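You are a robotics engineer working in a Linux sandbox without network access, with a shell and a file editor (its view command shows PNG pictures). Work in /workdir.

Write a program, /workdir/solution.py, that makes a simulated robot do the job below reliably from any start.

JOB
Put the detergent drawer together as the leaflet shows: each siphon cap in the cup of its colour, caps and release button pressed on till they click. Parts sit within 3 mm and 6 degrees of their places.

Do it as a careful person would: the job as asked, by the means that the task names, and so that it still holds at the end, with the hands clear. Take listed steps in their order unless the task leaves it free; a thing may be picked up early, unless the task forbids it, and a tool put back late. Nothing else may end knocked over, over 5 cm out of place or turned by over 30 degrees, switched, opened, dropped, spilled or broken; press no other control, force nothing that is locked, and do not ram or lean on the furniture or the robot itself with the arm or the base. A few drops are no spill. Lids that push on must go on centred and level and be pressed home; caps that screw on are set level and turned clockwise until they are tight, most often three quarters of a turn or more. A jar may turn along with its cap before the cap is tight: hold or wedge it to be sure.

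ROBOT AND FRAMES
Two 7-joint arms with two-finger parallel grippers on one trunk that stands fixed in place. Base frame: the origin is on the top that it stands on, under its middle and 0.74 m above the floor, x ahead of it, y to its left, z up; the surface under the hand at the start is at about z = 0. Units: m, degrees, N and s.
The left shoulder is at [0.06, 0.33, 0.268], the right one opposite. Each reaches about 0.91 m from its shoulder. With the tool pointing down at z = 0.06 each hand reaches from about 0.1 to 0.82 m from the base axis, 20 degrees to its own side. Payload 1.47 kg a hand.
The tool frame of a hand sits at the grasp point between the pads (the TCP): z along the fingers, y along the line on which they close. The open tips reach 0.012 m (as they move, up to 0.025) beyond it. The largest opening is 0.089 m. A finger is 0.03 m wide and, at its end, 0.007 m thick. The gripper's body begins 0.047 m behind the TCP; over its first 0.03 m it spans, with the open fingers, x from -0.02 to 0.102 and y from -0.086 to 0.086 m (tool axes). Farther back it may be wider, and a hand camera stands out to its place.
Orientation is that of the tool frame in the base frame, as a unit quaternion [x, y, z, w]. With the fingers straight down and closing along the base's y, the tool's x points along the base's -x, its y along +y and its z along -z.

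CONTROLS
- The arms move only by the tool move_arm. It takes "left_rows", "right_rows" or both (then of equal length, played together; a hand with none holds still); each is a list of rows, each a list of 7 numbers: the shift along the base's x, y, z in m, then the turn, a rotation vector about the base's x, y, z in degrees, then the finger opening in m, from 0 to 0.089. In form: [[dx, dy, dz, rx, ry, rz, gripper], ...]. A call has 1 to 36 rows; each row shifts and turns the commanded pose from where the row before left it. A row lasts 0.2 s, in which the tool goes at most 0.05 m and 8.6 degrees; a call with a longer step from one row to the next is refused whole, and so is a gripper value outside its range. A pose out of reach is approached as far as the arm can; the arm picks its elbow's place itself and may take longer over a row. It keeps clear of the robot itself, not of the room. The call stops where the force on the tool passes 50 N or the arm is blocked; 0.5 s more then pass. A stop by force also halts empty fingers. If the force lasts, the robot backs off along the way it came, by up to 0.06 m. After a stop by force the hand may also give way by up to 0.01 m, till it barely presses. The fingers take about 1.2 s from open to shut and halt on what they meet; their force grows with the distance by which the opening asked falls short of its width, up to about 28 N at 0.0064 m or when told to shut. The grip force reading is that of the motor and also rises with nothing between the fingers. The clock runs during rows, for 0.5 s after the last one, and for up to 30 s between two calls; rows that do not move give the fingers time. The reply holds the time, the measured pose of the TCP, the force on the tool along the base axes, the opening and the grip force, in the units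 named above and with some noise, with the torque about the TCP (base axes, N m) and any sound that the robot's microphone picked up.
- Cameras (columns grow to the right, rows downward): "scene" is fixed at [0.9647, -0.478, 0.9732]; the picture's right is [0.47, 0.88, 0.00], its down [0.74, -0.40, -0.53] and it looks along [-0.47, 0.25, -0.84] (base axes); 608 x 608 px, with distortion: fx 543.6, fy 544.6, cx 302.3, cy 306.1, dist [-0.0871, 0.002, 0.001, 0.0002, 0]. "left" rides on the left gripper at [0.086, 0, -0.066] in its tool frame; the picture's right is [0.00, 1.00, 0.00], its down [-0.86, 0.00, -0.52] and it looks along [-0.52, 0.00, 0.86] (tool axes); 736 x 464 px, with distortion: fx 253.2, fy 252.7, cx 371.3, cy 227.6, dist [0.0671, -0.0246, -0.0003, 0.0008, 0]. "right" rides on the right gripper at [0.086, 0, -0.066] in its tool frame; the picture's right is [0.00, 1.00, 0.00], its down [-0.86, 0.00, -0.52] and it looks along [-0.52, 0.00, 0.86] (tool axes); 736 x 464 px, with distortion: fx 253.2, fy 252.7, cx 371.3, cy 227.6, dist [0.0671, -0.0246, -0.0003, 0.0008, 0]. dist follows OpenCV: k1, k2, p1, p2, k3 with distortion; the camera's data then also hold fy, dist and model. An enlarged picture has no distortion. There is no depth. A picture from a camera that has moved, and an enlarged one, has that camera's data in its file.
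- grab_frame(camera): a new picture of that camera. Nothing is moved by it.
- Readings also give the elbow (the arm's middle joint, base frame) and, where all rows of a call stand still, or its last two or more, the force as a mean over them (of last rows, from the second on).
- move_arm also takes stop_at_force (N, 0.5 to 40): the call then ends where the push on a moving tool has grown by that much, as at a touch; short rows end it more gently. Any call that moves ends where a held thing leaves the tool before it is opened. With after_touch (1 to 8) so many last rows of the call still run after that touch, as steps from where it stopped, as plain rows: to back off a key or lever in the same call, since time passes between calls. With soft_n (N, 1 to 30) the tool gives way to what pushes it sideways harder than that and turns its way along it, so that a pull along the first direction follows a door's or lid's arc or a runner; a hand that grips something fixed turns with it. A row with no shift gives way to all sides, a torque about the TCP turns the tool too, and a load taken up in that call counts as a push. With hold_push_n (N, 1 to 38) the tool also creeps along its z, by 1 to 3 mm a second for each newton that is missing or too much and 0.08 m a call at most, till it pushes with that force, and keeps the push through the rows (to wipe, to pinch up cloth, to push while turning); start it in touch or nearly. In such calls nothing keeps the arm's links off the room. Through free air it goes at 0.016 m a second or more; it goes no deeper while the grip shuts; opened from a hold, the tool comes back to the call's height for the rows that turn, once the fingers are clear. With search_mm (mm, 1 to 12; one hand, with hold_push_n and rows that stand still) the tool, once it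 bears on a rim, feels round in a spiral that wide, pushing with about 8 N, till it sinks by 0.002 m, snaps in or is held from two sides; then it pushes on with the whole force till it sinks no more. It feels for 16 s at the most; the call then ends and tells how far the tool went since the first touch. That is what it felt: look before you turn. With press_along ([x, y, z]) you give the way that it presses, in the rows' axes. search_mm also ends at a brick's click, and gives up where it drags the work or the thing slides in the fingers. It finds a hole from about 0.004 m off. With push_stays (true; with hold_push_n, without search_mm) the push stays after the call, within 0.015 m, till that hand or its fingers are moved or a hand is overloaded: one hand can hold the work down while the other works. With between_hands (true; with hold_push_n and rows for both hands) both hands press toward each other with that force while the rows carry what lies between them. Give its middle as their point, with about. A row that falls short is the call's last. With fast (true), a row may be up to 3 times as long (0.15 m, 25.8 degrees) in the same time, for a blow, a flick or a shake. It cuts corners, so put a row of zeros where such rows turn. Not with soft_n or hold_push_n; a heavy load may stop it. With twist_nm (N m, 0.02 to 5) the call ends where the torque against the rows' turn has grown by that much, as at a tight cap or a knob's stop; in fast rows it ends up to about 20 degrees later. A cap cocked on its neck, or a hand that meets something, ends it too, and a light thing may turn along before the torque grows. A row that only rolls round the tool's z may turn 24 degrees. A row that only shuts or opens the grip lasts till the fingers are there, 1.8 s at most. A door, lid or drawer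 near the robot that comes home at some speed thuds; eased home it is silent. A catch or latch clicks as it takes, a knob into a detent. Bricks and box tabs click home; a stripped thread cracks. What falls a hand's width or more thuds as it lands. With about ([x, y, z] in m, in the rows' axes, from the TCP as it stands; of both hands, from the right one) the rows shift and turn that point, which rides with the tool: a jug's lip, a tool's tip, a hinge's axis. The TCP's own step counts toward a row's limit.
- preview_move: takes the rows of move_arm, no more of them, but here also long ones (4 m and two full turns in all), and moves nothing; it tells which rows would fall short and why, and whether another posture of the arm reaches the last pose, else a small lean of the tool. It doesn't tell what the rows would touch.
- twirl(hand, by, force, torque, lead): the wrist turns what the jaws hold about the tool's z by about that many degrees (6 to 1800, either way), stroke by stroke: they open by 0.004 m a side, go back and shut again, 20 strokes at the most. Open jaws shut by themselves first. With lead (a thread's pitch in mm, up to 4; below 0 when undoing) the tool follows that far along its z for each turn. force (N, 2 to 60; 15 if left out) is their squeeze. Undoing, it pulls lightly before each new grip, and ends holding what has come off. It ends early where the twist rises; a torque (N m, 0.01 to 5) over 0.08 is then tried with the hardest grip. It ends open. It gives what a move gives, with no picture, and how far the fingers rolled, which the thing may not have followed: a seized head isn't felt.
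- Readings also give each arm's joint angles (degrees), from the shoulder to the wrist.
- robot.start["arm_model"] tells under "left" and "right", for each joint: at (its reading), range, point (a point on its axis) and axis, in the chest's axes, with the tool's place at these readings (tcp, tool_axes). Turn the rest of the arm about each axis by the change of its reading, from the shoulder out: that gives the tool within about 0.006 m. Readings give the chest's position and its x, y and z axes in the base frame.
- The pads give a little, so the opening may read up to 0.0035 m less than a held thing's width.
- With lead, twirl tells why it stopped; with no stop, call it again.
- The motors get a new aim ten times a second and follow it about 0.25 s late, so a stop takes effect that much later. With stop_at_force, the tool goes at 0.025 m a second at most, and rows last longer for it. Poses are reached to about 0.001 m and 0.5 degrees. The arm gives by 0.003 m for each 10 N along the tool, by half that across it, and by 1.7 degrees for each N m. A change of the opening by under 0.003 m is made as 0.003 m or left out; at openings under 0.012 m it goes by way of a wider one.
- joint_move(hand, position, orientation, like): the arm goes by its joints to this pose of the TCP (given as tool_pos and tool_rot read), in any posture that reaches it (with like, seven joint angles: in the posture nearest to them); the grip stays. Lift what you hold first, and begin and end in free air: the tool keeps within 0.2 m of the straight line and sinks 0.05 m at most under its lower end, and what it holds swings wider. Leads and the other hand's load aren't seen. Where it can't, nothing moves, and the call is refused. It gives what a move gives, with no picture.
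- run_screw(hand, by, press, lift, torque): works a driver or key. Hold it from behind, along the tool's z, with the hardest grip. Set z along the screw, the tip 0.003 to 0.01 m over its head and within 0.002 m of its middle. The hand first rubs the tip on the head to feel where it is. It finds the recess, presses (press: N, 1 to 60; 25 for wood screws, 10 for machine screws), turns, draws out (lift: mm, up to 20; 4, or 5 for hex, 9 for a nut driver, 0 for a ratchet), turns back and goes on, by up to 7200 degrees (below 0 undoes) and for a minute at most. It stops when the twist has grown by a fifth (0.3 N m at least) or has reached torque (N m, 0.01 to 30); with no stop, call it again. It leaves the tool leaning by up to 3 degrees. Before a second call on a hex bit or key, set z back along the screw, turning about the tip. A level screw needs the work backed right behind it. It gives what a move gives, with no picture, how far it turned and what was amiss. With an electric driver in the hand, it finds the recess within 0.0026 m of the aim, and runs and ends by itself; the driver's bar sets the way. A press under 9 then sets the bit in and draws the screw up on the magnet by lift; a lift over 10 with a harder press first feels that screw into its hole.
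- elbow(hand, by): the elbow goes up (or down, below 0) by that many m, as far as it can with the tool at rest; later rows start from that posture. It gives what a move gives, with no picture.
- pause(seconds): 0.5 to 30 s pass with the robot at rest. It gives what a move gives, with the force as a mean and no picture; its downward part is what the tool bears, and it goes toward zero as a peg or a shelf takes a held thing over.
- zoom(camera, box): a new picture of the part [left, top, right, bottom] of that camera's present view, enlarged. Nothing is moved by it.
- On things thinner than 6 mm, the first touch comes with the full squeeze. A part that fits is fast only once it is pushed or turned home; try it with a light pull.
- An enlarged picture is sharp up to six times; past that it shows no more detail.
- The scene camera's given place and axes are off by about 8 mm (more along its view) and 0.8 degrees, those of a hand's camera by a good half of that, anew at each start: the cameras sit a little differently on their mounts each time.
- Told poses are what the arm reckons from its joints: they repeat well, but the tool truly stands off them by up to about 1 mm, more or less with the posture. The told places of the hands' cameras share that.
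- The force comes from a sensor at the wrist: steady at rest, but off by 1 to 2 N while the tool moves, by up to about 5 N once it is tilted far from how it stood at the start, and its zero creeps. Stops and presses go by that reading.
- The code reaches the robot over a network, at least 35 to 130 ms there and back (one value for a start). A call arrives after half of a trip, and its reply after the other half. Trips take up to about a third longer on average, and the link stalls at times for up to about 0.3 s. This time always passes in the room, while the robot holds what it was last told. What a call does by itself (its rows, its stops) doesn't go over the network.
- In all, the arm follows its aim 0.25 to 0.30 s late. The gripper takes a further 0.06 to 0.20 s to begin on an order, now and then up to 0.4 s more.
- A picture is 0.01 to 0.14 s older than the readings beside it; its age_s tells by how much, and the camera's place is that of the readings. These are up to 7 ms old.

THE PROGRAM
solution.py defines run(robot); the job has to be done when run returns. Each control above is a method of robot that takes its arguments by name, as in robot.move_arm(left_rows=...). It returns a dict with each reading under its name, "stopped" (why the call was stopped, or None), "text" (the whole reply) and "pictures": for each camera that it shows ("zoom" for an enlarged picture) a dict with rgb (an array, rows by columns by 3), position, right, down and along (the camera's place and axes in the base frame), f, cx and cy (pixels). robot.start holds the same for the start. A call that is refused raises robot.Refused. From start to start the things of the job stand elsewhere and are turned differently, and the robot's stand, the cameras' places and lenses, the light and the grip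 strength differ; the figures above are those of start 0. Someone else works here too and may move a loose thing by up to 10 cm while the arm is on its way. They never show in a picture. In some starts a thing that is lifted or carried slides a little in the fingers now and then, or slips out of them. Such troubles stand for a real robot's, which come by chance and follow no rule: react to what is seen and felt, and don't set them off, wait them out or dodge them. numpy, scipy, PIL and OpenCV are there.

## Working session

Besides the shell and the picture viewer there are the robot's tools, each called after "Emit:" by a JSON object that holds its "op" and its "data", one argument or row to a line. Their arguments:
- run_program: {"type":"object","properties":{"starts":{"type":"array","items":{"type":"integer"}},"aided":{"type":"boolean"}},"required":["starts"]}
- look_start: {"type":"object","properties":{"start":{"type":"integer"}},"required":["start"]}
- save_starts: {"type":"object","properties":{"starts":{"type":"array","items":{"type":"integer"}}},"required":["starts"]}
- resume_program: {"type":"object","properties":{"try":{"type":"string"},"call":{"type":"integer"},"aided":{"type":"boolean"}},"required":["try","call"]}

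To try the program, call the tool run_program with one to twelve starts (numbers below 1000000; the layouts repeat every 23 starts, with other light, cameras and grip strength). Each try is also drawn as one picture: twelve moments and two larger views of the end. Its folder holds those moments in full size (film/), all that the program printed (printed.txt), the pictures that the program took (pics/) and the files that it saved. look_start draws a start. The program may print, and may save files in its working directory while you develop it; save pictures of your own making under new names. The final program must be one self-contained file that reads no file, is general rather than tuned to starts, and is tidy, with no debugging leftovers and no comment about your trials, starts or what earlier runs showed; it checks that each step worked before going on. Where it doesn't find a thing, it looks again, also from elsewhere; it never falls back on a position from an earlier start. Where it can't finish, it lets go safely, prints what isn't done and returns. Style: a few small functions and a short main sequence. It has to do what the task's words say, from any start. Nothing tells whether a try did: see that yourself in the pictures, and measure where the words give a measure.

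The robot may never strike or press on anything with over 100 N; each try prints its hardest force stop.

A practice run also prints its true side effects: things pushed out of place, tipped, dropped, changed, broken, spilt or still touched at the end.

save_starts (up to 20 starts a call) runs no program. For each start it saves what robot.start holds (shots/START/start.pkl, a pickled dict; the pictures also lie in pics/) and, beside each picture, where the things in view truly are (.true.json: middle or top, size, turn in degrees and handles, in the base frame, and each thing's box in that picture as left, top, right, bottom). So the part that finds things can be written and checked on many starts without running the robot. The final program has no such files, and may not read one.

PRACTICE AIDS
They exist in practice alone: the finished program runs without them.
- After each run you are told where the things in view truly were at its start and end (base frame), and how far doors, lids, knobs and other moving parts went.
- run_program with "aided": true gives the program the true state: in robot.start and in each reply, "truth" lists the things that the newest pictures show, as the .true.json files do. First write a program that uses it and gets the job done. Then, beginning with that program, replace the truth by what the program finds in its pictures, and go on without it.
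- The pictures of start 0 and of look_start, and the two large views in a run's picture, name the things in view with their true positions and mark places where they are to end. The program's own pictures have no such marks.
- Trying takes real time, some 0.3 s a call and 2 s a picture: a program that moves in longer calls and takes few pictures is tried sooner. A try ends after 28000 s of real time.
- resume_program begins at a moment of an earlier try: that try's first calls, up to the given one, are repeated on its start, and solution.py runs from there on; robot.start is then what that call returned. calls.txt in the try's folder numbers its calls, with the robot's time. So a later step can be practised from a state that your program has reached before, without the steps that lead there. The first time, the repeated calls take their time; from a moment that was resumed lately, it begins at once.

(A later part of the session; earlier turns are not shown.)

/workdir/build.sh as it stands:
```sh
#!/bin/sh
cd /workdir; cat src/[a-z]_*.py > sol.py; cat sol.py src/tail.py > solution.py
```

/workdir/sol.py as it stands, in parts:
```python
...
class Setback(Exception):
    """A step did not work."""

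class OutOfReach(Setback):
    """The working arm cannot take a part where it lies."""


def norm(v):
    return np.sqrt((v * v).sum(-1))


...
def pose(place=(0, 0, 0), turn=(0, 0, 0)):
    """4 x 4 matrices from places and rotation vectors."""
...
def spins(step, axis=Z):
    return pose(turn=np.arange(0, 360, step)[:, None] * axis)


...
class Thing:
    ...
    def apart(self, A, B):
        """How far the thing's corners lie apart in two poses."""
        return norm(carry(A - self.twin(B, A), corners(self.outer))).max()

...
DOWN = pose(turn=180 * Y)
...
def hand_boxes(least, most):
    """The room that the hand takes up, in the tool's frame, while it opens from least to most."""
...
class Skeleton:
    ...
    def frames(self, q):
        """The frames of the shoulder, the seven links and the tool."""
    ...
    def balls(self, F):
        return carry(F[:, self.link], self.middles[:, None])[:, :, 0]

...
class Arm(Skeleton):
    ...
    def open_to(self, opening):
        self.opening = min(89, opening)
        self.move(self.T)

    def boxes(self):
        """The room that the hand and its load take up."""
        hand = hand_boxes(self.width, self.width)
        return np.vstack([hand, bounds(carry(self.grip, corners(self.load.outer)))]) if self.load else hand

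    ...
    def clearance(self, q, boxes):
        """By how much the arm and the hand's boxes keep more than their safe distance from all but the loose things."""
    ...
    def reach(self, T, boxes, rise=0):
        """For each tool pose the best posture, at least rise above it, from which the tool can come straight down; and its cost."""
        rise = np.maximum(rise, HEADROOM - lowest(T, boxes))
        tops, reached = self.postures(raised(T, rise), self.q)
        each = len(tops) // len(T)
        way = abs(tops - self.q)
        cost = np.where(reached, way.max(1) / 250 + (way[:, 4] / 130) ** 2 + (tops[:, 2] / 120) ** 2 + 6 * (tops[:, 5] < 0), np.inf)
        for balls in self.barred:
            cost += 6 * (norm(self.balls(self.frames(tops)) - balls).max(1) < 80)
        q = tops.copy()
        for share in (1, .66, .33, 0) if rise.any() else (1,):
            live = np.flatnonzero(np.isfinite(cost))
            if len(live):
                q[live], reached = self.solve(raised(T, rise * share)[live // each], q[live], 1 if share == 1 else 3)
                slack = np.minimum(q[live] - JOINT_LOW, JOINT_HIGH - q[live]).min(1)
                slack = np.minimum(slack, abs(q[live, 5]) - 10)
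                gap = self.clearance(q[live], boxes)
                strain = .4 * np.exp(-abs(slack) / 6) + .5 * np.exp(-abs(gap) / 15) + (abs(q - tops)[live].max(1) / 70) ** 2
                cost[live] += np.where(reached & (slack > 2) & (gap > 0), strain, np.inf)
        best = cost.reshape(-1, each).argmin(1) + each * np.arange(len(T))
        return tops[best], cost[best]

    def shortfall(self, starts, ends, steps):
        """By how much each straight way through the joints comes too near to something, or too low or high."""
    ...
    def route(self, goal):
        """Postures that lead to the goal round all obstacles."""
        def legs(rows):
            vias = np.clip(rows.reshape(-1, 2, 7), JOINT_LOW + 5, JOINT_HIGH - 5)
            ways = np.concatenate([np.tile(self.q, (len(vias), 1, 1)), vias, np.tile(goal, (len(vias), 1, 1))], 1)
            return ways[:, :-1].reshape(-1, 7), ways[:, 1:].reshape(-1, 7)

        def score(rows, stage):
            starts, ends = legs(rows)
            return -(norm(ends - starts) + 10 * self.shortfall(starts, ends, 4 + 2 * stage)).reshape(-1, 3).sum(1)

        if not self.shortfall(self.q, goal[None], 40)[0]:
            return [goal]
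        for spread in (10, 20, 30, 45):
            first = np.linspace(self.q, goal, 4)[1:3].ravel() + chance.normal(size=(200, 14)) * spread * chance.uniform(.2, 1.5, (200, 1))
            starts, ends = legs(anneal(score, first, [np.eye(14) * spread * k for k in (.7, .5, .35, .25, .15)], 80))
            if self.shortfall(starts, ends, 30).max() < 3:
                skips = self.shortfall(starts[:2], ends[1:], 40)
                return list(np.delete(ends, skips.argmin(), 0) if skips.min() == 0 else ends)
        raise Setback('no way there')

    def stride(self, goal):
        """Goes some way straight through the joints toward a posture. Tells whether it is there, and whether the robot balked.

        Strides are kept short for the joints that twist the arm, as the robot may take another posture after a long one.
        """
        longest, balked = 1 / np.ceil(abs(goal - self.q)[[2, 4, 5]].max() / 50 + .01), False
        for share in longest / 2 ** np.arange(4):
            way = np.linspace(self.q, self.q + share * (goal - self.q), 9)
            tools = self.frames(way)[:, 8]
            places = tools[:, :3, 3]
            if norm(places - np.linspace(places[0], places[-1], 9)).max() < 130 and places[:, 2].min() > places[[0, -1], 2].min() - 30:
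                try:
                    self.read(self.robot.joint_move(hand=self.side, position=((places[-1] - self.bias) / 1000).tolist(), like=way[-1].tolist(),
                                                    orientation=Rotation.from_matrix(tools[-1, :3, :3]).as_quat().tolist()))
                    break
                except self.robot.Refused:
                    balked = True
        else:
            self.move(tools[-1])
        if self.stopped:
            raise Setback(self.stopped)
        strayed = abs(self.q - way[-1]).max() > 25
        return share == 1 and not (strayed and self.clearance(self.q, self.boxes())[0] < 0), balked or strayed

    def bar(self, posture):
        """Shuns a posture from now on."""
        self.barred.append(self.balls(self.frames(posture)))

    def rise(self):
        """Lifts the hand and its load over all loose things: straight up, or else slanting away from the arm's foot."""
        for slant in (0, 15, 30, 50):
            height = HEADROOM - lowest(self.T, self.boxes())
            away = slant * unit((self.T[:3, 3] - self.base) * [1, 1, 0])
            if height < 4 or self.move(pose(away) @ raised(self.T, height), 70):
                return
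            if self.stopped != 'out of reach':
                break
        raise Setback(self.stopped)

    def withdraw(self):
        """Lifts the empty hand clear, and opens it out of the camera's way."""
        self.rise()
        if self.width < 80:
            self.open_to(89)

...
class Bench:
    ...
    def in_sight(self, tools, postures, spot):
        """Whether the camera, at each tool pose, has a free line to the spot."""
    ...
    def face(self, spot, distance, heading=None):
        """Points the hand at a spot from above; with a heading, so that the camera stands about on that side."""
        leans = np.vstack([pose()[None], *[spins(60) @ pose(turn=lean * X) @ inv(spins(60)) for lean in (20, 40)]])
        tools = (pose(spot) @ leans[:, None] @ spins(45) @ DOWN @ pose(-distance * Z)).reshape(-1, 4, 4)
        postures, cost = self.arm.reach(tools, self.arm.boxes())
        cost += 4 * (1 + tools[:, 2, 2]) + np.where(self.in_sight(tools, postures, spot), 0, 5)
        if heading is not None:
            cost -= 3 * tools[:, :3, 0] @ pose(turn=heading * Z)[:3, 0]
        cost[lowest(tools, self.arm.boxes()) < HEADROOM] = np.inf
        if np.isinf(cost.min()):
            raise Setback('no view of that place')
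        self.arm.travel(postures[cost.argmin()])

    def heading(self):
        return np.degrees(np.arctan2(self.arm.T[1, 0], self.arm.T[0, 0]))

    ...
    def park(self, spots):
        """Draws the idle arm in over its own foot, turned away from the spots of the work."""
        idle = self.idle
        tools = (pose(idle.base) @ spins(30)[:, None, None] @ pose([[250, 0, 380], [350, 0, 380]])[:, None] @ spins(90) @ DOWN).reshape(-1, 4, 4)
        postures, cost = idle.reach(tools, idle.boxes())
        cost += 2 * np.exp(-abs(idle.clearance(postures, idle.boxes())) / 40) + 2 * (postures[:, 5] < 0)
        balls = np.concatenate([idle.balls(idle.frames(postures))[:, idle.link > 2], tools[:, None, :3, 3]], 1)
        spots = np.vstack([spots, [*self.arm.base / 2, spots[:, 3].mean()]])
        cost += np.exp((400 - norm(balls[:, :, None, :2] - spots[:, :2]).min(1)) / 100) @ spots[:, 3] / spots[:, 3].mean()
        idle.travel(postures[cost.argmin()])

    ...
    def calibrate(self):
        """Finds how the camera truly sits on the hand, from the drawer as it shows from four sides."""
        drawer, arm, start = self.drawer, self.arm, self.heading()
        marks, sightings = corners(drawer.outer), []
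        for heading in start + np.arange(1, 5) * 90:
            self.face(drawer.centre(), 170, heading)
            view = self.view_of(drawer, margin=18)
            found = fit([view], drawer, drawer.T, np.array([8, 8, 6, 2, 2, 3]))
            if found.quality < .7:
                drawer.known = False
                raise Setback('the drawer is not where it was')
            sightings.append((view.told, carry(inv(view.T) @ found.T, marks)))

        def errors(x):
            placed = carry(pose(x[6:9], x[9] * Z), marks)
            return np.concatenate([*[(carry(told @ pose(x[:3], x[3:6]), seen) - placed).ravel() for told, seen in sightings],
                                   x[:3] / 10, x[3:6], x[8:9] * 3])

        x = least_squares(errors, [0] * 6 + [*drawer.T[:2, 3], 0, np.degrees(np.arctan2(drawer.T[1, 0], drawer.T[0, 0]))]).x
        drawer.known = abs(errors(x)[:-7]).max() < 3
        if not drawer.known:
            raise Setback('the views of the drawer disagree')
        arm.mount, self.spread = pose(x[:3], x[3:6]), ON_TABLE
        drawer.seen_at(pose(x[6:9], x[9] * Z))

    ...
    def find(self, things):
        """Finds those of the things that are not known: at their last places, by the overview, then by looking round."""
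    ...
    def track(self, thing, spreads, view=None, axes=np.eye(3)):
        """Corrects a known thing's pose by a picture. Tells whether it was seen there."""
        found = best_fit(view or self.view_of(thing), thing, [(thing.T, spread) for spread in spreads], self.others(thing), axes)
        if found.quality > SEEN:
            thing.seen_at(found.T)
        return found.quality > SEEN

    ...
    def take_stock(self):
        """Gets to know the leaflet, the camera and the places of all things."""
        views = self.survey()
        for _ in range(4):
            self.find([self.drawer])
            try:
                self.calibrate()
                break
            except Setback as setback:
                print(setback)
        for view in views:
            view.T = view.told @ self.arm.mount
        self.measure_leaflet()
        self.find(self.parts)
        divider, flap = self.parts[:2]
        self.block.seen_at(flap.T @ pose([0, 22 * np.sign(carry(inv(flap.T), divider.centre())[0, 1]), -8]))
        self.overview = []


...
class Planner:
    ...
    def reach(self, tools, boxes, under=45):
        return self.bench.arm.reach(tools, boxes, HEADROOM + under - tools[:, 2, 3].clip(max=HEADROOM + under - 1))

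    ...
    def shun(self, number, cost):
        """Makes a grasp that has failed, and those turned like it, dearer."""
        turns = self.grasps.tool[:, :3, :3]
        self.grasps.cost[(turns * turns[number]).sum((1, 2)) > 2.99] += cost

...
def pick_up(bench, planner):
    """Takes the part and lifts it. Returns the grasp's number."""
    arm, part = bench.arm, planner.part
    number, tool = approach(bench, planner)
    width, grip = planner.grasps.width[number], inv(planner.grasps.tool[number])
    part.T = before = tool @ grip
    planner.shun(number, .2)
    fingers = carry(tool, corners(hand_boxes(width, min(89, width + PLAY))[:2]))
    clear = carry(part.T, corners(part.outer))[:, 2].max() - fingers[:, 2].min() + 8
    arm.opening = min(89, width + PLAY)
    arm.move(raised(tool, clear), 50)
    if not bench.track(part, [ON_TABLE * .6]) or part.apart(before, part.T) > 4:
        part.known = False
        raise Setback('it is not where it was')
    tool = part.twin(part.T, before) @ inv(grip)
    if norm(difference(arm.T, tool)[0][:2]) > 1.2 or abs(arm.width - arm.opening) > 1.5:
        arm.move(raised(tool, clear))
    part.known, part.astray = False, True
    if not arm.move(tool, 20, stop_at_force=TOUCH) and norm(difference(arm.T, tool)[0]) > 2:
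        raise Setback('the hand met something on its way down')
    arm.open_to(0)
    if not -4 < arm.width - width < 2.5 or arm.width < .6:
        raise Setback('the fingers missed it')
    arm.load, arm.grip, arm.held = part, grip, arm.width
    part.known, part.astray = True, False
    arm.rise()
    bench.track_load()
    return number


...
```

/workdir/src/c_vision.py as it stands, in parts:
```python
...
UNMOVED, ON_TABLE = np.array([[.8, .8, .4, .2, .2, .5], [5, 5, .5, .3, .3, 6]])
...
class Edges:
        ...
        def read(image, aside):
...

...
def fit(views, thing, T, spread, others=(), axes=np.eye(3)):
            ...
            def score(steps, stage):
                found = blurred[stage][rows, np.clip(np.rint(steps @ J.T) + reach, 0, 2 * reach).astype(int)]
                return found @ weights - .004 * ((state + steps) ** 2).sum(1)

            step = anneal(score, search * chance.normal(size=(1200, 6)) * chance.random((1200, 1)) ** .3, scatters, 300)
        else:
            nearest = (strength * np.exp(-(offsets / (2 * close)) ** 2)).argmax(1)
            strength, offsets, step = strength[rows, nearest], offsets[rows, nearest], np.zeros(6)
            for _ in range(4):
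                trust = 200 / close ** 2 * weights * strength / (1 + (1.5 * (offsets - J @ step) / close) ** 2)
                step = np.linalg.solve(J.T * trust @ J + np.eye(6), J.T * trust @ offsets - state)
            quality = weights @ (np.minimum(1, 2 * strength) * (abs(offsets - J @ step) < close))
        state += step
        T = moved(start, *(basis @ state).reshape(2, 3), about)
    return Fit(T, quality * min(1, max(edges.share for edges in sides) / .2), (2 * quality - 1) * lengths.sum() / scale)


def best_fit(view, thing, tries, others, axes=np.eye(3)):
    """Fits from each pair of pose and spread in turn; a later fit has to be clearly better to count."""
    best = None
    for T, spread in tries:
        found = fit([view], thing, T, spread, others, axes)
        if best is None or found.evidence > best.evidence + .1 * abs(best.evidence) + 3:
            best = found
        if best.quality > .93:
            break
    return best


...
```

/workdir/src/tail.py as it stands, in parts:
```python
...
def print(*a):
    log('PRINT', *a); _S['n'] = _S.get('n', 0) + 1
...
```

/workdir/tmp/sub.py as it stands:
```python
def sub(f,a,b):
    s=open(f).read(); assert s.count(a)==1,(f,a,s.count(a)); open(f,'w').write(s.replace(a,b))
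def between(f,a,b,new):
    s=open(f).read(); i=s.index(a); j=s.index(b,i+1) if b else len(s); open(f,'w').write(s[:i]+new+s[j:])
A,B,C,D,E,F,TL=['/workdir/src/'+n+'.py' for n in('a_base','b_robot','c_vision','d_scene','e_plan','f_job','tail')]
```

```bash
cd /workdir && cat > tmp/e.py <<'EOF'
from sub import *
sub(A,'''class OutOfReach(Setback):''','''class NoWay(Setback):
    """The arm finds no way to a posture."""


class OutOfReach(Setback):''')
sub(B,'''        for balls in self.barred:
            cost += 6 * (norm(self.balls(self.frames(tops)) - balls).max(1) < 80)
        q = tops.copy()
''','''        cost += self.barred_cost(tops)
        q = tops.copy()
''')
sub(B,'''        """Postures that lead to the goal round all obstacles."""''','''        """Postures that lead to the goal round all obstacles, or none."""''')
sub(B,'''                return list(np.delete(ends, skips.argmin(), 0) if skips.min() == 0 else ends)
        raise Setback('no way there')
''','''                return list(np.delete(ends, skips.argmin(), 0) if skips.min() == 0 else ends)
        return []
''')
sub(B,'''Tells whether it is there, and whether the robot balked.''','''Tells whether it is there, and whether the robot balked at it.''')
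sub(B,'''                except self.robot.Refused:
                    balked = True
''','''                except self.robot.Refused:
                    balked |= share == 1
''')
between(B,'''    def bar(self, posture):''','''    def rise(self):''','''    def follow(self, goal):
        """Goes straight through the joints to a posture. Tells whether it got there."""
        balks = 0
        for _ in range(12):
            there, balked = (True, False) if abs(goal - self.q).max() < 1.5 else self.stride(goal)
            balks += balked
            if there or balks > 2 or self.shortfall(self.q, goal[None], 20)[0] > 7:
                break
        return there

    def bar(self, posture):
        """Shuns a posture from now on."""
        self.barred.append(self.balls(self.frames(posture)))

    def barred_cost(self, q):
        return sum(6 * (norm(self.balls(self.frames(q)) - balls).max(1) < 80) for balls in self.barred)

''')
s=open(B).read()
i=s.index('    def withdraw(self):')
s=s[:i]+'''    def spread_fingers(self):
        """Opens the empty fingers out of the camera's way, if they have the room."""
        if not self.load and self.width < 80 and self.clearance(self.q, hand_boxes(89, 89))[0] > -3:
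            self.open_to(89)

    def withdraw(self):
        self.rise()
        self.spread_fingers()

    def travel(self, goal):
        """Goes to a posture. One to which there is no way is shunned from then on."""
        self.rise()
        for _ in range(2):
            way = self.route(goal)
            if way and all(self.follow(posture) for posture in way):
                return time.sleep(.3)
        self.bar(goal)
        raise NoWay('no way there')

    def travel_to_best(self, postures, cost):
        """Goes to the cheapest of the postures to which there is a way."""
        for _ in range(3 if np.isfinite(cost.min()) else 0):
            with contextlib.suppress(NoWay):
                return self.travel(postures[cost.argmin()])
            cost = cost + self.barred_cost(postures)
        raise NoWay('no way there')
'''
open(B,'w').write(s)
between(D,'''        tools = (pose(spot) @ leans[:, None] @ spins(45) @ DOWN @ pose(-distance * Z))''','''    def heading(self):''','''        for further in (0, 70, 160):
            tools = (pose(spot) @ leans[:, None] @ spins(45) @ DOWN @ pose(-(distance + further) * Z)).reshape(-1, 4, 4)
            postures, cost = self.arm.reach(tools, self.arm.boxes())
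            cost += 4 * (1 + tools[:, 2, 2]) + np.where(self.in_sight(tools, postures, spot), 0, 5)
            if heading is not None:
                cost -= 3 * tools[:, :3, 0] @ pose(turn=heading * Z)[:3, 0]
            if np.isfinite(cost.min()):
                break
        self.arm.travel_to_best(postures, cost)
        self.arm.spread_fingers()

''')
sub(D,'''        idle.travel(postures[cost.argmin()])''','''        idle.travel_to_best(postures, cost)''')
sub(F,'''    if not bench.track(part, [ON_TABLE * .6]) or part.apart(before, part.T) > 4:
        part.known = False
''','''    if not bench.track(part, [2 * UNMOVED, ON_TABLE * .6]) or part.apart(before, part.T) > 4:
        part.known = False
        planner.shun(number, .5)
''')
sub(A,'''def norm(v):''','''def persist(step, tries=3):
    """Does a step again after a setback, till the tries are used up."""
    for _ in range(tries - 1):
        try:
            return step()
        except Setback as setback:
            print(setback)
    return step()


def norm(v):''')
between(D,'''        for _ in range(4):
            self.find([self.drawer])''','''        divider, flap = self.parts[:2]''','''        persist(self.calibrate, 4)
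        for view in views:
            view.T = view.told @ self.arm.mount
        persist(self.measure_leaflet)
        persist(lambda: self.find(self.parts), 2)
''')
sub(D,'''        drawer, arm, start = self.drawer, self.arm, self.heading()
''','''        self.find([self.drawer])
        drawer, arm, start = self.drawer, self.arm, self.heading()
''')
sub('/workdir/src/c_vision.py','''best.evidence + .1 * abs(best.evidence) + 3''','''best.evidence + .1 * abs(best.evidence) + 6''')
EOF
python3 tmp/e.py && ./build.sh && cat src/c_vision.py
```

```text
# ---------------------------------------------------------------- seeing

# Colours are the logarithms of red and blue over green. HUES gives each strong colour's hue and least saturation.
TABLE_TINT, BROWN, ASIDE = np.array([[.19, -.22], [2.25, -2.6], [.76, .65]])
HUES = {'blue': (137, .3), 'green': (-142, .35), 'red': (-2, .6), 'orange': (-63, .75)}
# How far a pose may be off, in shift and turn.
UNMOVED, ON_TABLE = np.array([[.8, .8, .4, .2, .2, .5], [5, 5, .5, .3, .3, 6]])
SNUG, LOOSE, ASKEW = np.array([[.7, .7, .3, .4, .4, .7], [2, 2, 5, 4, 4, 3], [5, 5, 8, 12, 12, 8]])
GRIPPED = np.array([[1, .7, .4, 1, 2, 1], [5, 1.5, 6, 3, 10, 3], [10, 2, 10, 4, 25, 4]])
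SEEN = .62
LEAFLET_LEAN = pose(turn=-30 * X)
LEAFLET = as_boxes([(-210, 210, 0, 150, 0, 305)])
Fit = namedtuple('Fit', 'T quality evidence')


class View:
    """An undistorted picture with its camera's pose. Its colours are taken relative to the table's."""

    def __init__(self, picture, mount, cast):
        self.told = pose(1000 * np.asarray(picture['position']))
        self.told[:3, :3] = np.transpose([picture['right'], picture['down'], picture['along']])
        self.T = self.told @ mount
        self.focal, self.middle = picture['f'], np.array([picture['cx'], picture['cy']])
        self.rgb = cv2.GaussianBlur(picture['rgb'].astype('f4'), (0, 0), .8)
        self.size = np.array(self.rgb.shape[1::-1])
        self.chroma = np.log((self.rgb[..., ::2] + 4) / (self.rgb[..., 1:2] + 4))
        self.cast, self.colours = cast, {}
        self.clear = np.ones(self.size[::-1], bool)

    def leave_out(self, solids, within=np.inf):
        self.clear &= ~self.outline(solids, within)

    def project(self, points):
        local = carry(inv(self.T), points)
        return self.focal * local[..., :2] / np.maximum(local[..., 2:], 5) + self.middle

    def on_level(self, pixel, height):
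        """Where the pixel's ray comes down to that height."""
        ray = self.T[:3, :3] @ [*(pixel - self.middle) / self.focal, 1]
        return self.T[:3, 3] + ray * (height - self.T[2, 3]) / min(ray[2], -1e-3)

    def scale(self, point):
        return self.focal / max(5, carry(inv(self.T), point)[0, 2])

    def sample(self, image, pixels):
        """The image's values at the pixels; 0 beyond its border."""
        x, y = np.moveaxis(np.clip(np.rint(pixels), 0, self.size - 1).astype(int), -1, 0)
        return image[y, x] * (abs(pixels - self.size / 2) < self.size / 2 - 2).all(-1)

    def outline(self, solids, within=np.inf):
        """The pixels that are covered by those convex solids that begin within a distance."""
        mask = np.zeros(self.size[::-1], 'u1')
        for points in solids:
            depths = carry(inv(self.T), points)[:, 2]
            if depths.max() > 20 and depths.min() < within:
                cv2.fillConvexPoly(mask, cv2.convexHull(self.project(points).astype('i4')), 1)
        return mask > 0

    def shows(self, colour):
        """How far each pixel has a colour, from 0 to 1."""
        if colour not in self.colours:
            chroma, lit = np.float32(self.chroma - self.cast), self.rgb.max(2)
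            if colour == 'table':
                share = (lit > 30) & (abs(chroma @ BROWN - 1.2) < .55) & (abs(chroma @ ASIDE) < .065)
            elif colour == 'white':
                share = np.clip(1.25 - chroma @ BROWN / .7, 0, 1) * ((lit > 50) & (chroma @ BROWN > -.9) & (abs(chroma @ ASIDE) < .12))
            else:
                hue, least = HUES[colour]
                along = chroma @ pose(turn=hue * Z)[:2, 0]
                share = (lit > 25) & (along > least) & (along > .88 * norm(chroma))
            self.colours[colour] = np.float32(share)
        return self.colours[colour]

    def spots(self, colour):
        """The places of the patches of a colour, each with a vote that grows with the bare table round it."""
        _, labels, stats, middles = cv2.connectedComponentsWithStats(np.uint8((self.shows(colour) > .5) & self.clear))
        for label in np.flatnonzero(stats[1:, 4] > 12) + 1:
            place = self.on_level(middles[label], 18)
            if (700 if colour == 'white' else 80) < stats[label, 4] / self.scale(place) ** 2 < 40000 and norm(place[:2]) < 1150:
                near, far = (cv2.dilate(np.uint8(labels == label), np.ones((k, k))) for k in (7, 13))
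                border = (far > near) & self.clear
                yield [*place, .1 + self.shows('table')[border].sum() / (border.sum() + 20)]


def colour_cast(views):
    """A camera's colour cast, from the table's brown in its views."""
    chroma = np.vstack([view.chroma[view.clear & (view.rgb[..., 1] > 40)][::11] for view in views])
    chroma = chroma[(abs(chroma @ ASIDE) < .12) & (abs(chroma @ BROWN - 1.2) < 1)]
    brown = chroma[np.argsort(chroma @ BROWN)][int(.7 * len(chroma)):int(.95 * len(chroma))].mean(0)
    for _ in range(3):
        brown = np.average(chroma, 0, np.exp(-(norm(chroma - brown) / .05) ** 2) + 1e-12)
    return brown - TABLE_TINT


def likely_spots(views, colour):
    """The places where the views show patches of a colour, with their votes, the likeliest first."""
    spots = np.array([spot for view in views for spot in view.spots(colour)]).reshape(-1, 4)
    while len(spots):
        near = norm(spots[:, None, :2] - spots[:, :2]) < 40
        group = near[(near @ spots[:, 3]).argmax()]
        yield np.average(spots[group, :3], 0, spots[group, 3]), spots[group, 3].sum()
        spots = spots[~group]


def anneal(score, first, scatters, count=500):
    """Looks for the best-scoring row: keeps the best few and scatters new ones round them, ever more narrowly."""
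    rows = first
    for stage, scatter in enumerate(scatters):
        best = rows[np.argsort(-score(rows, stage))[:25]]
        rows = np.vstack([best, best[chance.integers(len(best), size=count)] + chance.normal(size=(count, len(scatter))) @ scatter])
    return rows[score(rows, len(scatters)).argmax()]


def find_leaflet(views):
    """The pose of the leaflet's foot: where a leaning white board with bare table round it fits all views."""
    along, up = np.linspace(-190, 190, 7), np.array([20, 70, 130])
    face = [(x, 0, z) for x in along for z in (6, 18, 110, 200, 280)] + [(s * x, 0, z) for s in (-1, 1) for x in (206, 196) for z in up]
    beside = [(s * x, 0, z) for s in (-1, 1) for x in (215, 228) for z in up]
    before = [(x, y, 0) for x in along for y in (-5, -16)]
    points = np.vstack([carry(LEAFLET_LEAN, np.array(face + beside)), before])
    weights = np.r_[np.ones(len(face)), np.full(len(beside), -2), np.full(len(before), -1.5)]
    signs = [(view.shows('white') - view.shows('table')) * view.clear for view in views]

    def score(rows, stage):
        placed = carry(pose(rows * [1, 1, 0], rows * Z), points)
        return sum(view.sample(sign, view.project(placed)) for view, sign in zip(views, signs)) @ weights

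    first = chance.uniform([0, -900, 0], [1000, 900, 360], (20000, 3))
    best = anneal(score, first, [np.diag([k, k, k / 3]) for k in (30, 20, 12, 8, 4, 2)], 1200)
    return pose(best * [1, 1, 0], best * Z)


def find_table(views, leaflet):
    """The table's frame, turned about as the leaflet is, and the box of its top in that frame."""
    signs = [(2 * view.shows('table') - 1) * view.clear for view in views]
    along, beside = np.linspace(-1, 1, 31)[:, None, None] * X, np.array([-45, -25, -10, 10, 25, 45])

    def border(frame, side, span, nearest):
        """How clearly the table ends on one side, and how far off."""
        distances = nearest + np.arange(0, 640, 8)
        points = carry(frame @ pose(turn=side * Z), span * along + (distances[:, None, None] + beside)[..., None] * Y)
        seen = sum(view.sample(sign, view.project(points)) for view, sign in zip(views, signs))
        scores = np.clip(seen, -2, 2).sum(1) @ -np.sign(beside)
        return scores.max(), distances[scores.argmax()]

    frames = leaflet @ pose(turn=np.arange(-30, 31, 1.5)[:, None] * Z)
    frame = max(frames, key=lambda T: border(T, 0, 650, 150)[0] + border(T, 180, 650, 250)[0])
    left, right, front, back = (border(frame, *side)[1] for side in ((90, 250, 400), (-90, 250, 400), (180, 650, 250), (0, 650, 150)))
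    return frame, as_boxes([(-left, right, -front, back, 0, 0)])


def guesses(view, thing, spot, others):
    """The resting poses near a spot whose silhouettes best match the patch of the thing's colour."""
    shrink = min(1, np.clip(thing.radius, 20, 45) / thing.radius / view.scale(spot))
    known = view.outline([carry(other.T, solid) for other in others for solid in other.solids
                          if other.colour == thing.colour and other not in thing.riders])
    share = view.shows(thing.colour)
    contrast = np.tanh(8 * (share - cv2.blur(share, (int(5 / shrink) * 2 + 1,) * 2)))
    signs = (share - .5 + contrast / 2) * (view.clear & ~known)
    half = int(1.5 * thing.radius * view.scale(spot) * shrink) + 6
    span = half + int((thing.radius / 2 + 45) * view.scale(spot) * shrink)
    pixel = view.project(spot)[0]
    signs = cv2.resize(signs, None, fx=shrink, fy=shrink, interpolation=cv2.INTER_AREA)
    signs = cv2.warpAffine(signs, np.c_[np.eye(2), span - ((pixel + .5) * shrink - .5)], (2 * span + 1,) * 2)
    found = []
    for rest, spin in itertools.product(thing.rests, spins(6 if thing.radius > 60 else 12)):
        centre = thing.centre(spin @ rest)
        T = pose(view.on_level(pixel, centre[2]) - centre) @ spin @ rest
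        shape = np.zeros((2 * half + 1,) * 2, 'u1')
        for solid in thing.solids:
            hull = cv2.convexHull(np.int32(((view.project(carry(T, solid)) - pixel) * shrink + half) * 8))
            cv2.fillConvexPoly(shape, hull, 1, shift=3)
        outer, inner = cv2.dilate(shape, np.ones((7, 7))) - shape, shape - cv2.erode(shape, np.ones((7, 7)))
        match = cv2.matchTemplate(signs, np.float32(shape / shape.sum() + inner / inner.sum() - 2 * outer / outer.sum()) / 4, cv2.TM_CCORR)
        _, score, _, at = cv2.minMaxLoc(match)
        found.append((score, pose(view.on_level(pixel + (np.array(at) + half - span) / shrink, centre[2]) - centre) @ spin @ rest))
    found.sort(key=lambda entry: -entry[0])
    chosen = []
    for score, T in found:
        if score > max(.2, found[0][0] - .15) and len(chosen) < 12 and all(thing.apart(T, old) > .45 * thing.radius for old in chosen):
            chosen.append(T)
    return chosen


class Edges:
    """The edges of a thing and its riders as they should show in a view, and the picture's own edges across them."""

    def __init__(self, view, thing, T, others):
        self.view, members, eye = view, [thing, *thing.riders], view.T[:3, 3]
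        self.colour = np.max([view.shows(colour) for colour in {member.colour for member in members}], 0)
        poses = {other: other.T for other in others} | {rider: T @ inv(thing.T) @ rider.T for rider in thing.riders} | {thing: T}
        seen = [member.edges_seen(poses[member], eye) for member in members]
        owners = np.repeat(members, [len(points) for points, *_ in seen])
        points, tangents, normals, outline = map(np.concatenate, zip(*seen))
        shown = view.sample(view.clear, view.project(points))
        for other, there in poses.items():
            shown &= (owners == other) | ~hidden(carry(inv(there), points), carry(inv(there), eye)[0], other.cores).any(1)
        self.share = shown.mean()
        self.points = points[shown]
        self.pixels = view.project(self.points)
        self.stretch = view.project(self.points + tangents[shown]) - self.pixels
        self.along, self.weights = unit(self.stretch), norm(self.stretch) * np.where(outline[shown], 1, .5)
        self.across = self.along[:, ::-1] * [1, -1]
        outward = view.project(self.points + normals[shown]) - self.pixels
        self.across *= np.where((outward * self.across).sum(1) < 0, -1, 1)[:, None]

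    def slopes(self, about):
        """How far each point moves across its edge, in pixels, for a shift and a turn of the thing."""
        view = self.view
        depth = carry(inv(view.T), self.points)[:, 2:]
        slope = np.c_[view.focal * self.across, -((self.pixels - view.middle) * self.across).sum(1)] / depth @ view.T[:3, :3].T
        return np.c_[slope, np.radians(np.cross(self.points - about, slope))]

    def peaks(self, reach):
        """The strength and the exact offset of the picture's edges within reach pixels of each point."""
        offsets = np.arange(-reach - 4, reach + 5)
        line = self.pixels[:, None] + self.across[:, None] * offsets[:, None]

        def read(image, aside):
            return cv2.remap(image, np.float32(line + aside * self.along[:, None]), None, cv2.INTER_LINEAR, borderMode=cv2.BORDER_REPLICATE)

        colour = sum(read(self.view.rgb, aside) for aside in (-2, 0, 2)) / 3
        rise = norm(colour[:, 4:-2] - colour[:, 2:-4]) * 90 / (colour[:, 3:-3].max(2) + 40)
        before, here, after = rise[:, :-2], rise[:, 1:-1], rise[:, 2:]
        strength = np.clip((here - 1.5) / (here + 2), 0, 1) * (here >= before) * (here > after)
        exact = offsets[4:-4] + np.clip((before - after) / np.minimum(2 * (before + after - 2 * here), -1e-6), -.5, .5)
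        coloured = np.minimum(1, 2 * read(self.colour, 0))
        return strength * (.4 + .6 * np.maximum(coloured[:, 1:-7], coloured[:, 3:-5])), exact


def fit(views, thing, T, spread, others=(), axes=np.eye(3)):
    """Moves the thing's model from pose T onto the edges in the views.

    spread tells how far T may be off in shift and turn along the axes. The answer holds the pose, the share of the
    model's edges that was found, and the evidence: the length found, less the length missed.
    """
    start, about, state = T, thing.centre(T), np.zeros(6)
    basis = np.kron(np.eye(2), axes) * spread
    scale = np.mean([view.scale(about) for view in views])
    close = max(1.2, .3 * scale)
    for search in (1, .3, 0, 0, 0):
        sides = [edges for view in views if len((edges := Edges(view, thing, T, others)).points) > 14]
        if not sides:
            return Fit(start, 0, -1000)
        J = np.vstack([edges.slopes(thing.centre(T)) for edges in sides]) @ basis
        lengths = np.concatenate([edges.weights for edges in sides])
        reach = int(np.clip(2.5 * search * norm(J).max(), 3 * close, 110))
        strength, offsets = map(np.vstack, zip(*[edges.peaks(reach) for edges in sides]))
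        rows, weights = np.arange(len(J)), lengths / lengths.sum()
        if search:
            widths = np.geomspace(max(close, reach / 9), close, 5)
            blurred = [np.minimum(1, 2.5 * w * cv2.GaussianBlur(np.float32(strength), (6 * int(w) + 3, 1), w)) for w in widths]
            scatters = [np.linalg.cholesky(inv(np.eye(6) * 4 + J.T * weights @ J / w ** 2)).T for w in widths[:-1]]

            def score(steps, stage):
                found = blurred[stage][rows, np.clip(np.rint(steps @ J.T) + reach, 0, 2 * reach).astype(int)]
                return found @ weights - .004 * ((state + steps) ** 2).sum(1)

            step = anneal(score, search * chance.normal(size=(1200, 6)) * chance.random((1200, 1)) ** .3, scatters, 300)
        else:
            nearest = (strength * np.exp(-(offsets / (2 * close)) ** 2)).argmax(1)
            strength, offsets, step = strength[rows, nearest], offsets[rows, nearest], np.zeros(6)
            for _ in range(4):
                trust = 200 / close ** 2 * weights * strength / (1 + (1.5 * (offsets - J @ step) / close) ** 2)
                step = np.linalg.solve(J.T * trust @ J + np.eye(6), J.T * trust @ offsets - state)
            quality = weights @ (np.minimum(1, 2 * strength) * (abs(offsets - J @ step) < close))
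        state += step
        T = moved(start, *(basis @ state).reshape(2, 3), about)
    return Fit(T, quality * min(1, max(edges.share for edges in sides) / .2), (2 * quality - 1) * lengths.sum() / scale)


def best_fit(view, thing, tries, others, axes=np.eye(3)):
    """Fits from each pair of pose and spread in turn; a later fit has to be clearly better to count."""
    best = None
    for T, spread in tries:
        found = fit([view], thing, T, spread, others, axes)
        if best is None or found.evidence > best.evidence + .1 * abs(best.evidence) + 6:
            best = found
        if best.quality > .93:
            break
    return best


def recognise(views, thing, spot, spread, others):
    """The fitted poses of the thing near a spot with their qualities, best first."""
    fits = [fit(views, thing, T, spread, others) for T in guesses(views[-1], thing, spot, others)]
    return sorted(fits, key=lambda found: -found.evidence)


class Search:
    """Looks for a part that may lie in any way on or in the known things, by the edges which those leave unexplained."""

    def __init__(self, views, part, spot, others):
        self.views, self.part, self.spot, self.others = views, part, spot, others
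        self.origin = spot[:2] - 250
        self.ground = np.zeros((500, 500), 'f4')
        for solid in sorted((carry(other.T, solid) for other in others for solid in other.solids), key=lambda solid: solid[:, 2].max()):
            cv2.fillConvexPoly(self.ground, cv2.convexHull(np.int32((solid[:, :2] - self.origin) * 8)), solid[:, 2].max(), shift=3)
        self.shades = [self.shade(view.T[:3, 3]) for view in views]
        self.distances = [self.edge_distances(view) for view in views]
        self.skin = part.edges[:, :3] + part.edges[:, 12:13] * unit(part.edges[:, 6:9] + part.edges[:, 9:12])

    def at(self, chart, points):
        x, y = np.moveaxis(np.clip(points[..., :2] - self.origin + .5, 0, 499).astype(int), -1, 0)
        return chart[y, x]

    def shade(self, eye):
        """Up to what height each place is hidden from the eye."""
        ground = cv2.erode(self.ground, np.ones((2, 2)))
        nearer = ((t, cv2.warpAffine(ground, np.c_[(1 - t) * np.eye(2), t * (eye[:2] - self.origin)], ground.shape, flags=cv2.WARP_INVERSE_MAP))
                  for t in np.arange(.01, 64 / eye[2], .005))
        return np.max([(heights - t * eye[2]) / (1 - t) for t, heights in nearer], 0)

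    def edge_distances(self, view):
        """For eight directions: how far each pixel is from an unexplained edge that runs that way beside the part's colour."""
        rgb, scale = cv2.GaussianBlur(view.rgb, (0, 0), .8), view.scale(self.spot)
        slopes = np.array([cv2.Sobel(rgb, -1, k, 1 - k) for k in (1, 0)]) * 500 / (rgb.max(2, keepdims=True) + 40)
        dx, dy = np.take_along_axis(slopes, (slopes ** 2).sum(0).argmax(2)[None, ..., None], 3)[..., 0]
        found = (cv2.Canny(np.int16(dx), np.int16(dy), 30, 55, L2gradient=True) > 0) & view.clear
        found &= cv2.dilate(view.shows(self.part.colour), np.ones((7, 7))) > .3
        known = [Edges(view, other, other.T, self.others) for other in self.others if norm(other.centre() - self.spot) < 300]
        distances = []
        for x, y in spins(22.5)[:8, :2, 0]:
            explained = np.zeros(found.shape, 'u1')
            for edges in known:
                ends = edges.pixels[:, None] + edges.stretch[:, None] * [[-.6], [.6]]
                cv2.polylines(explained, list(np.int32(ends[abs(edges.along @ [x, y]) > .9] + .5)), False, 1, int(scale) + 2)
            wanted = found & (abs(dx * x + dy * y) < .3 * np.hypot(dx, dy)) & (explained == 0)
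            distances.append(cv2.distanceTransform(np.uint8(~wanted), cv2.DIST_L2, 3) / scale)
        return np.minimum(distances, 100)

    def landed(self, T):
        """The poses moved up or down till the part just touches what lies under it."""
        points = carry(T, self.skin)
        return raised(T, (self.at(self.ground, points) - points[..., 2]).max(-1))

    def nudged(self, T, shift, turn):
        """The poses changed at random by about a shift sideways, and a turn that moves the part's ends by about as much."""
        half = self.part.outer[0, 1]
        turns = chance.normal(size=T.shape[:-2] + (3,)) * np.degrees(turn / np.sqrt(half @ half - half ** 2))
        return self.landed(pose(chance.normal(size=turns.shape) * shift) @ T @ pose(self.part.middle, turns) @ pose(-self.part.middle))

    def score(self, T, blur, rows):
        """For each pose: the length of the part's edges that the views show, less some for those that they miss."""
        total = -.5 * self.part.centre(T)[:, 2]
        for view, shade, distances in zip(self.views, self.shades, self.distances):
            points, _, outline, shown = self.part.edges_facing(carry(inv(T), view.T[:3, 3]), rows)
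            points = carry(T, points)
            pixels = view.project(points)
            stretch = view.project(points + self.part.edges[rows, 3:6] @ T[:, :3, :3].swapaxes(1, 2)) - pixels
            shown &= view.sample(view.clear, pixels) & (points[..., 2] > self.at(shade, points))
            x, y = np.moveaxis(np.clip(pixels + .5, 0, view.size - 1).astype(int), -1, 0)
            way = np.rint(np.arctan2(stretch[..., 1], stretch[..., 0]) * 8 / np.pi).astype(int) % 8
            match = np.exp(-(distances[way, y, x] / blur) ** 2) - .3
            total += (shown * (1 + outline) * norm(stretch) * match).sum(1) / view.scale(self.spot)
        return total

    def candidates(self, count=16000):
        """A few likely poses: many are strewn about and let settle, then the better ones climb toward the edges."""
        part = self.part
        T = pose(turn=chance.uniform(0, 360, (count, 1)) * Z) @ np.array([pose(), *part.rests])[chance.integers(len(part.rests) + 1, size=count)]
        T = self.nudged(pose(self.spot + chance.normal(size=(count, 3)) * 40 - part.centre(T)) @ T, 0, 10)
        for turn in (12, 8, 6, 4):
            lower = self.nudged(T, 0, turn)
            T = np.where((part.centre(lower)[:, 2] < part.centre(T)[:, 2])[:, None, None], lower, T)
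        broods = T[:, None]
        for blur, keep in zip(np.geomspace(9, 1.3, 12), np.geomspace(500, 30, 12).astype(int)):
            rows = chance.permutation(len(part.edges))[:130]
            T = broods.reshape(-1, 4, 4)
            scores = np.concatenate([self.score(T[k:k + 500], blur, rows) for k in range(0, len(T), 500)]).reshape(len(broods), -1)
            best = broods[np.arange(len(broods)), scores.argmax(1)][np.argsort(-scores.max(1))[:keep], None]
            broods = np.concatenate([best, self.nudged(np.repeat(best, 3000 // keep, 1), blur / 2.5, blur / 2.5)], 1)
        chosen = []
        for T in best[:, 0]:
            if len(chosen) < 5 and all(norm(carry(T - old, part.outer[0, 0] + [0 * Z, 9 * Z])).max() > 4 for old in chosen):
                chosen.append(T)
        return chosen


def unearth(views, part, spot, others):
    """The best fit near a spot of a part that is astray; it may also have fallen into its seat."""
    tries = [(T, LOOSE) for T in Search(views, part, spot, others).candidates()]
    if norm(part.centre(part.home()) - spot) < 150:
        tries += [(part.home(), SNUG), (raised(part.home(), 6), LOOSE), (raised(part.home(), part.entry / 2), LOOSE)]
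    best = max((fit(views, part, T, spread, others) for T, spread in tries), key=lambda found: found.evidence)
    return max(best, *[fit(views, part, T, LOOSE, others) for T in part.flips(best.T)], key=lambda found: found.evidence)
```

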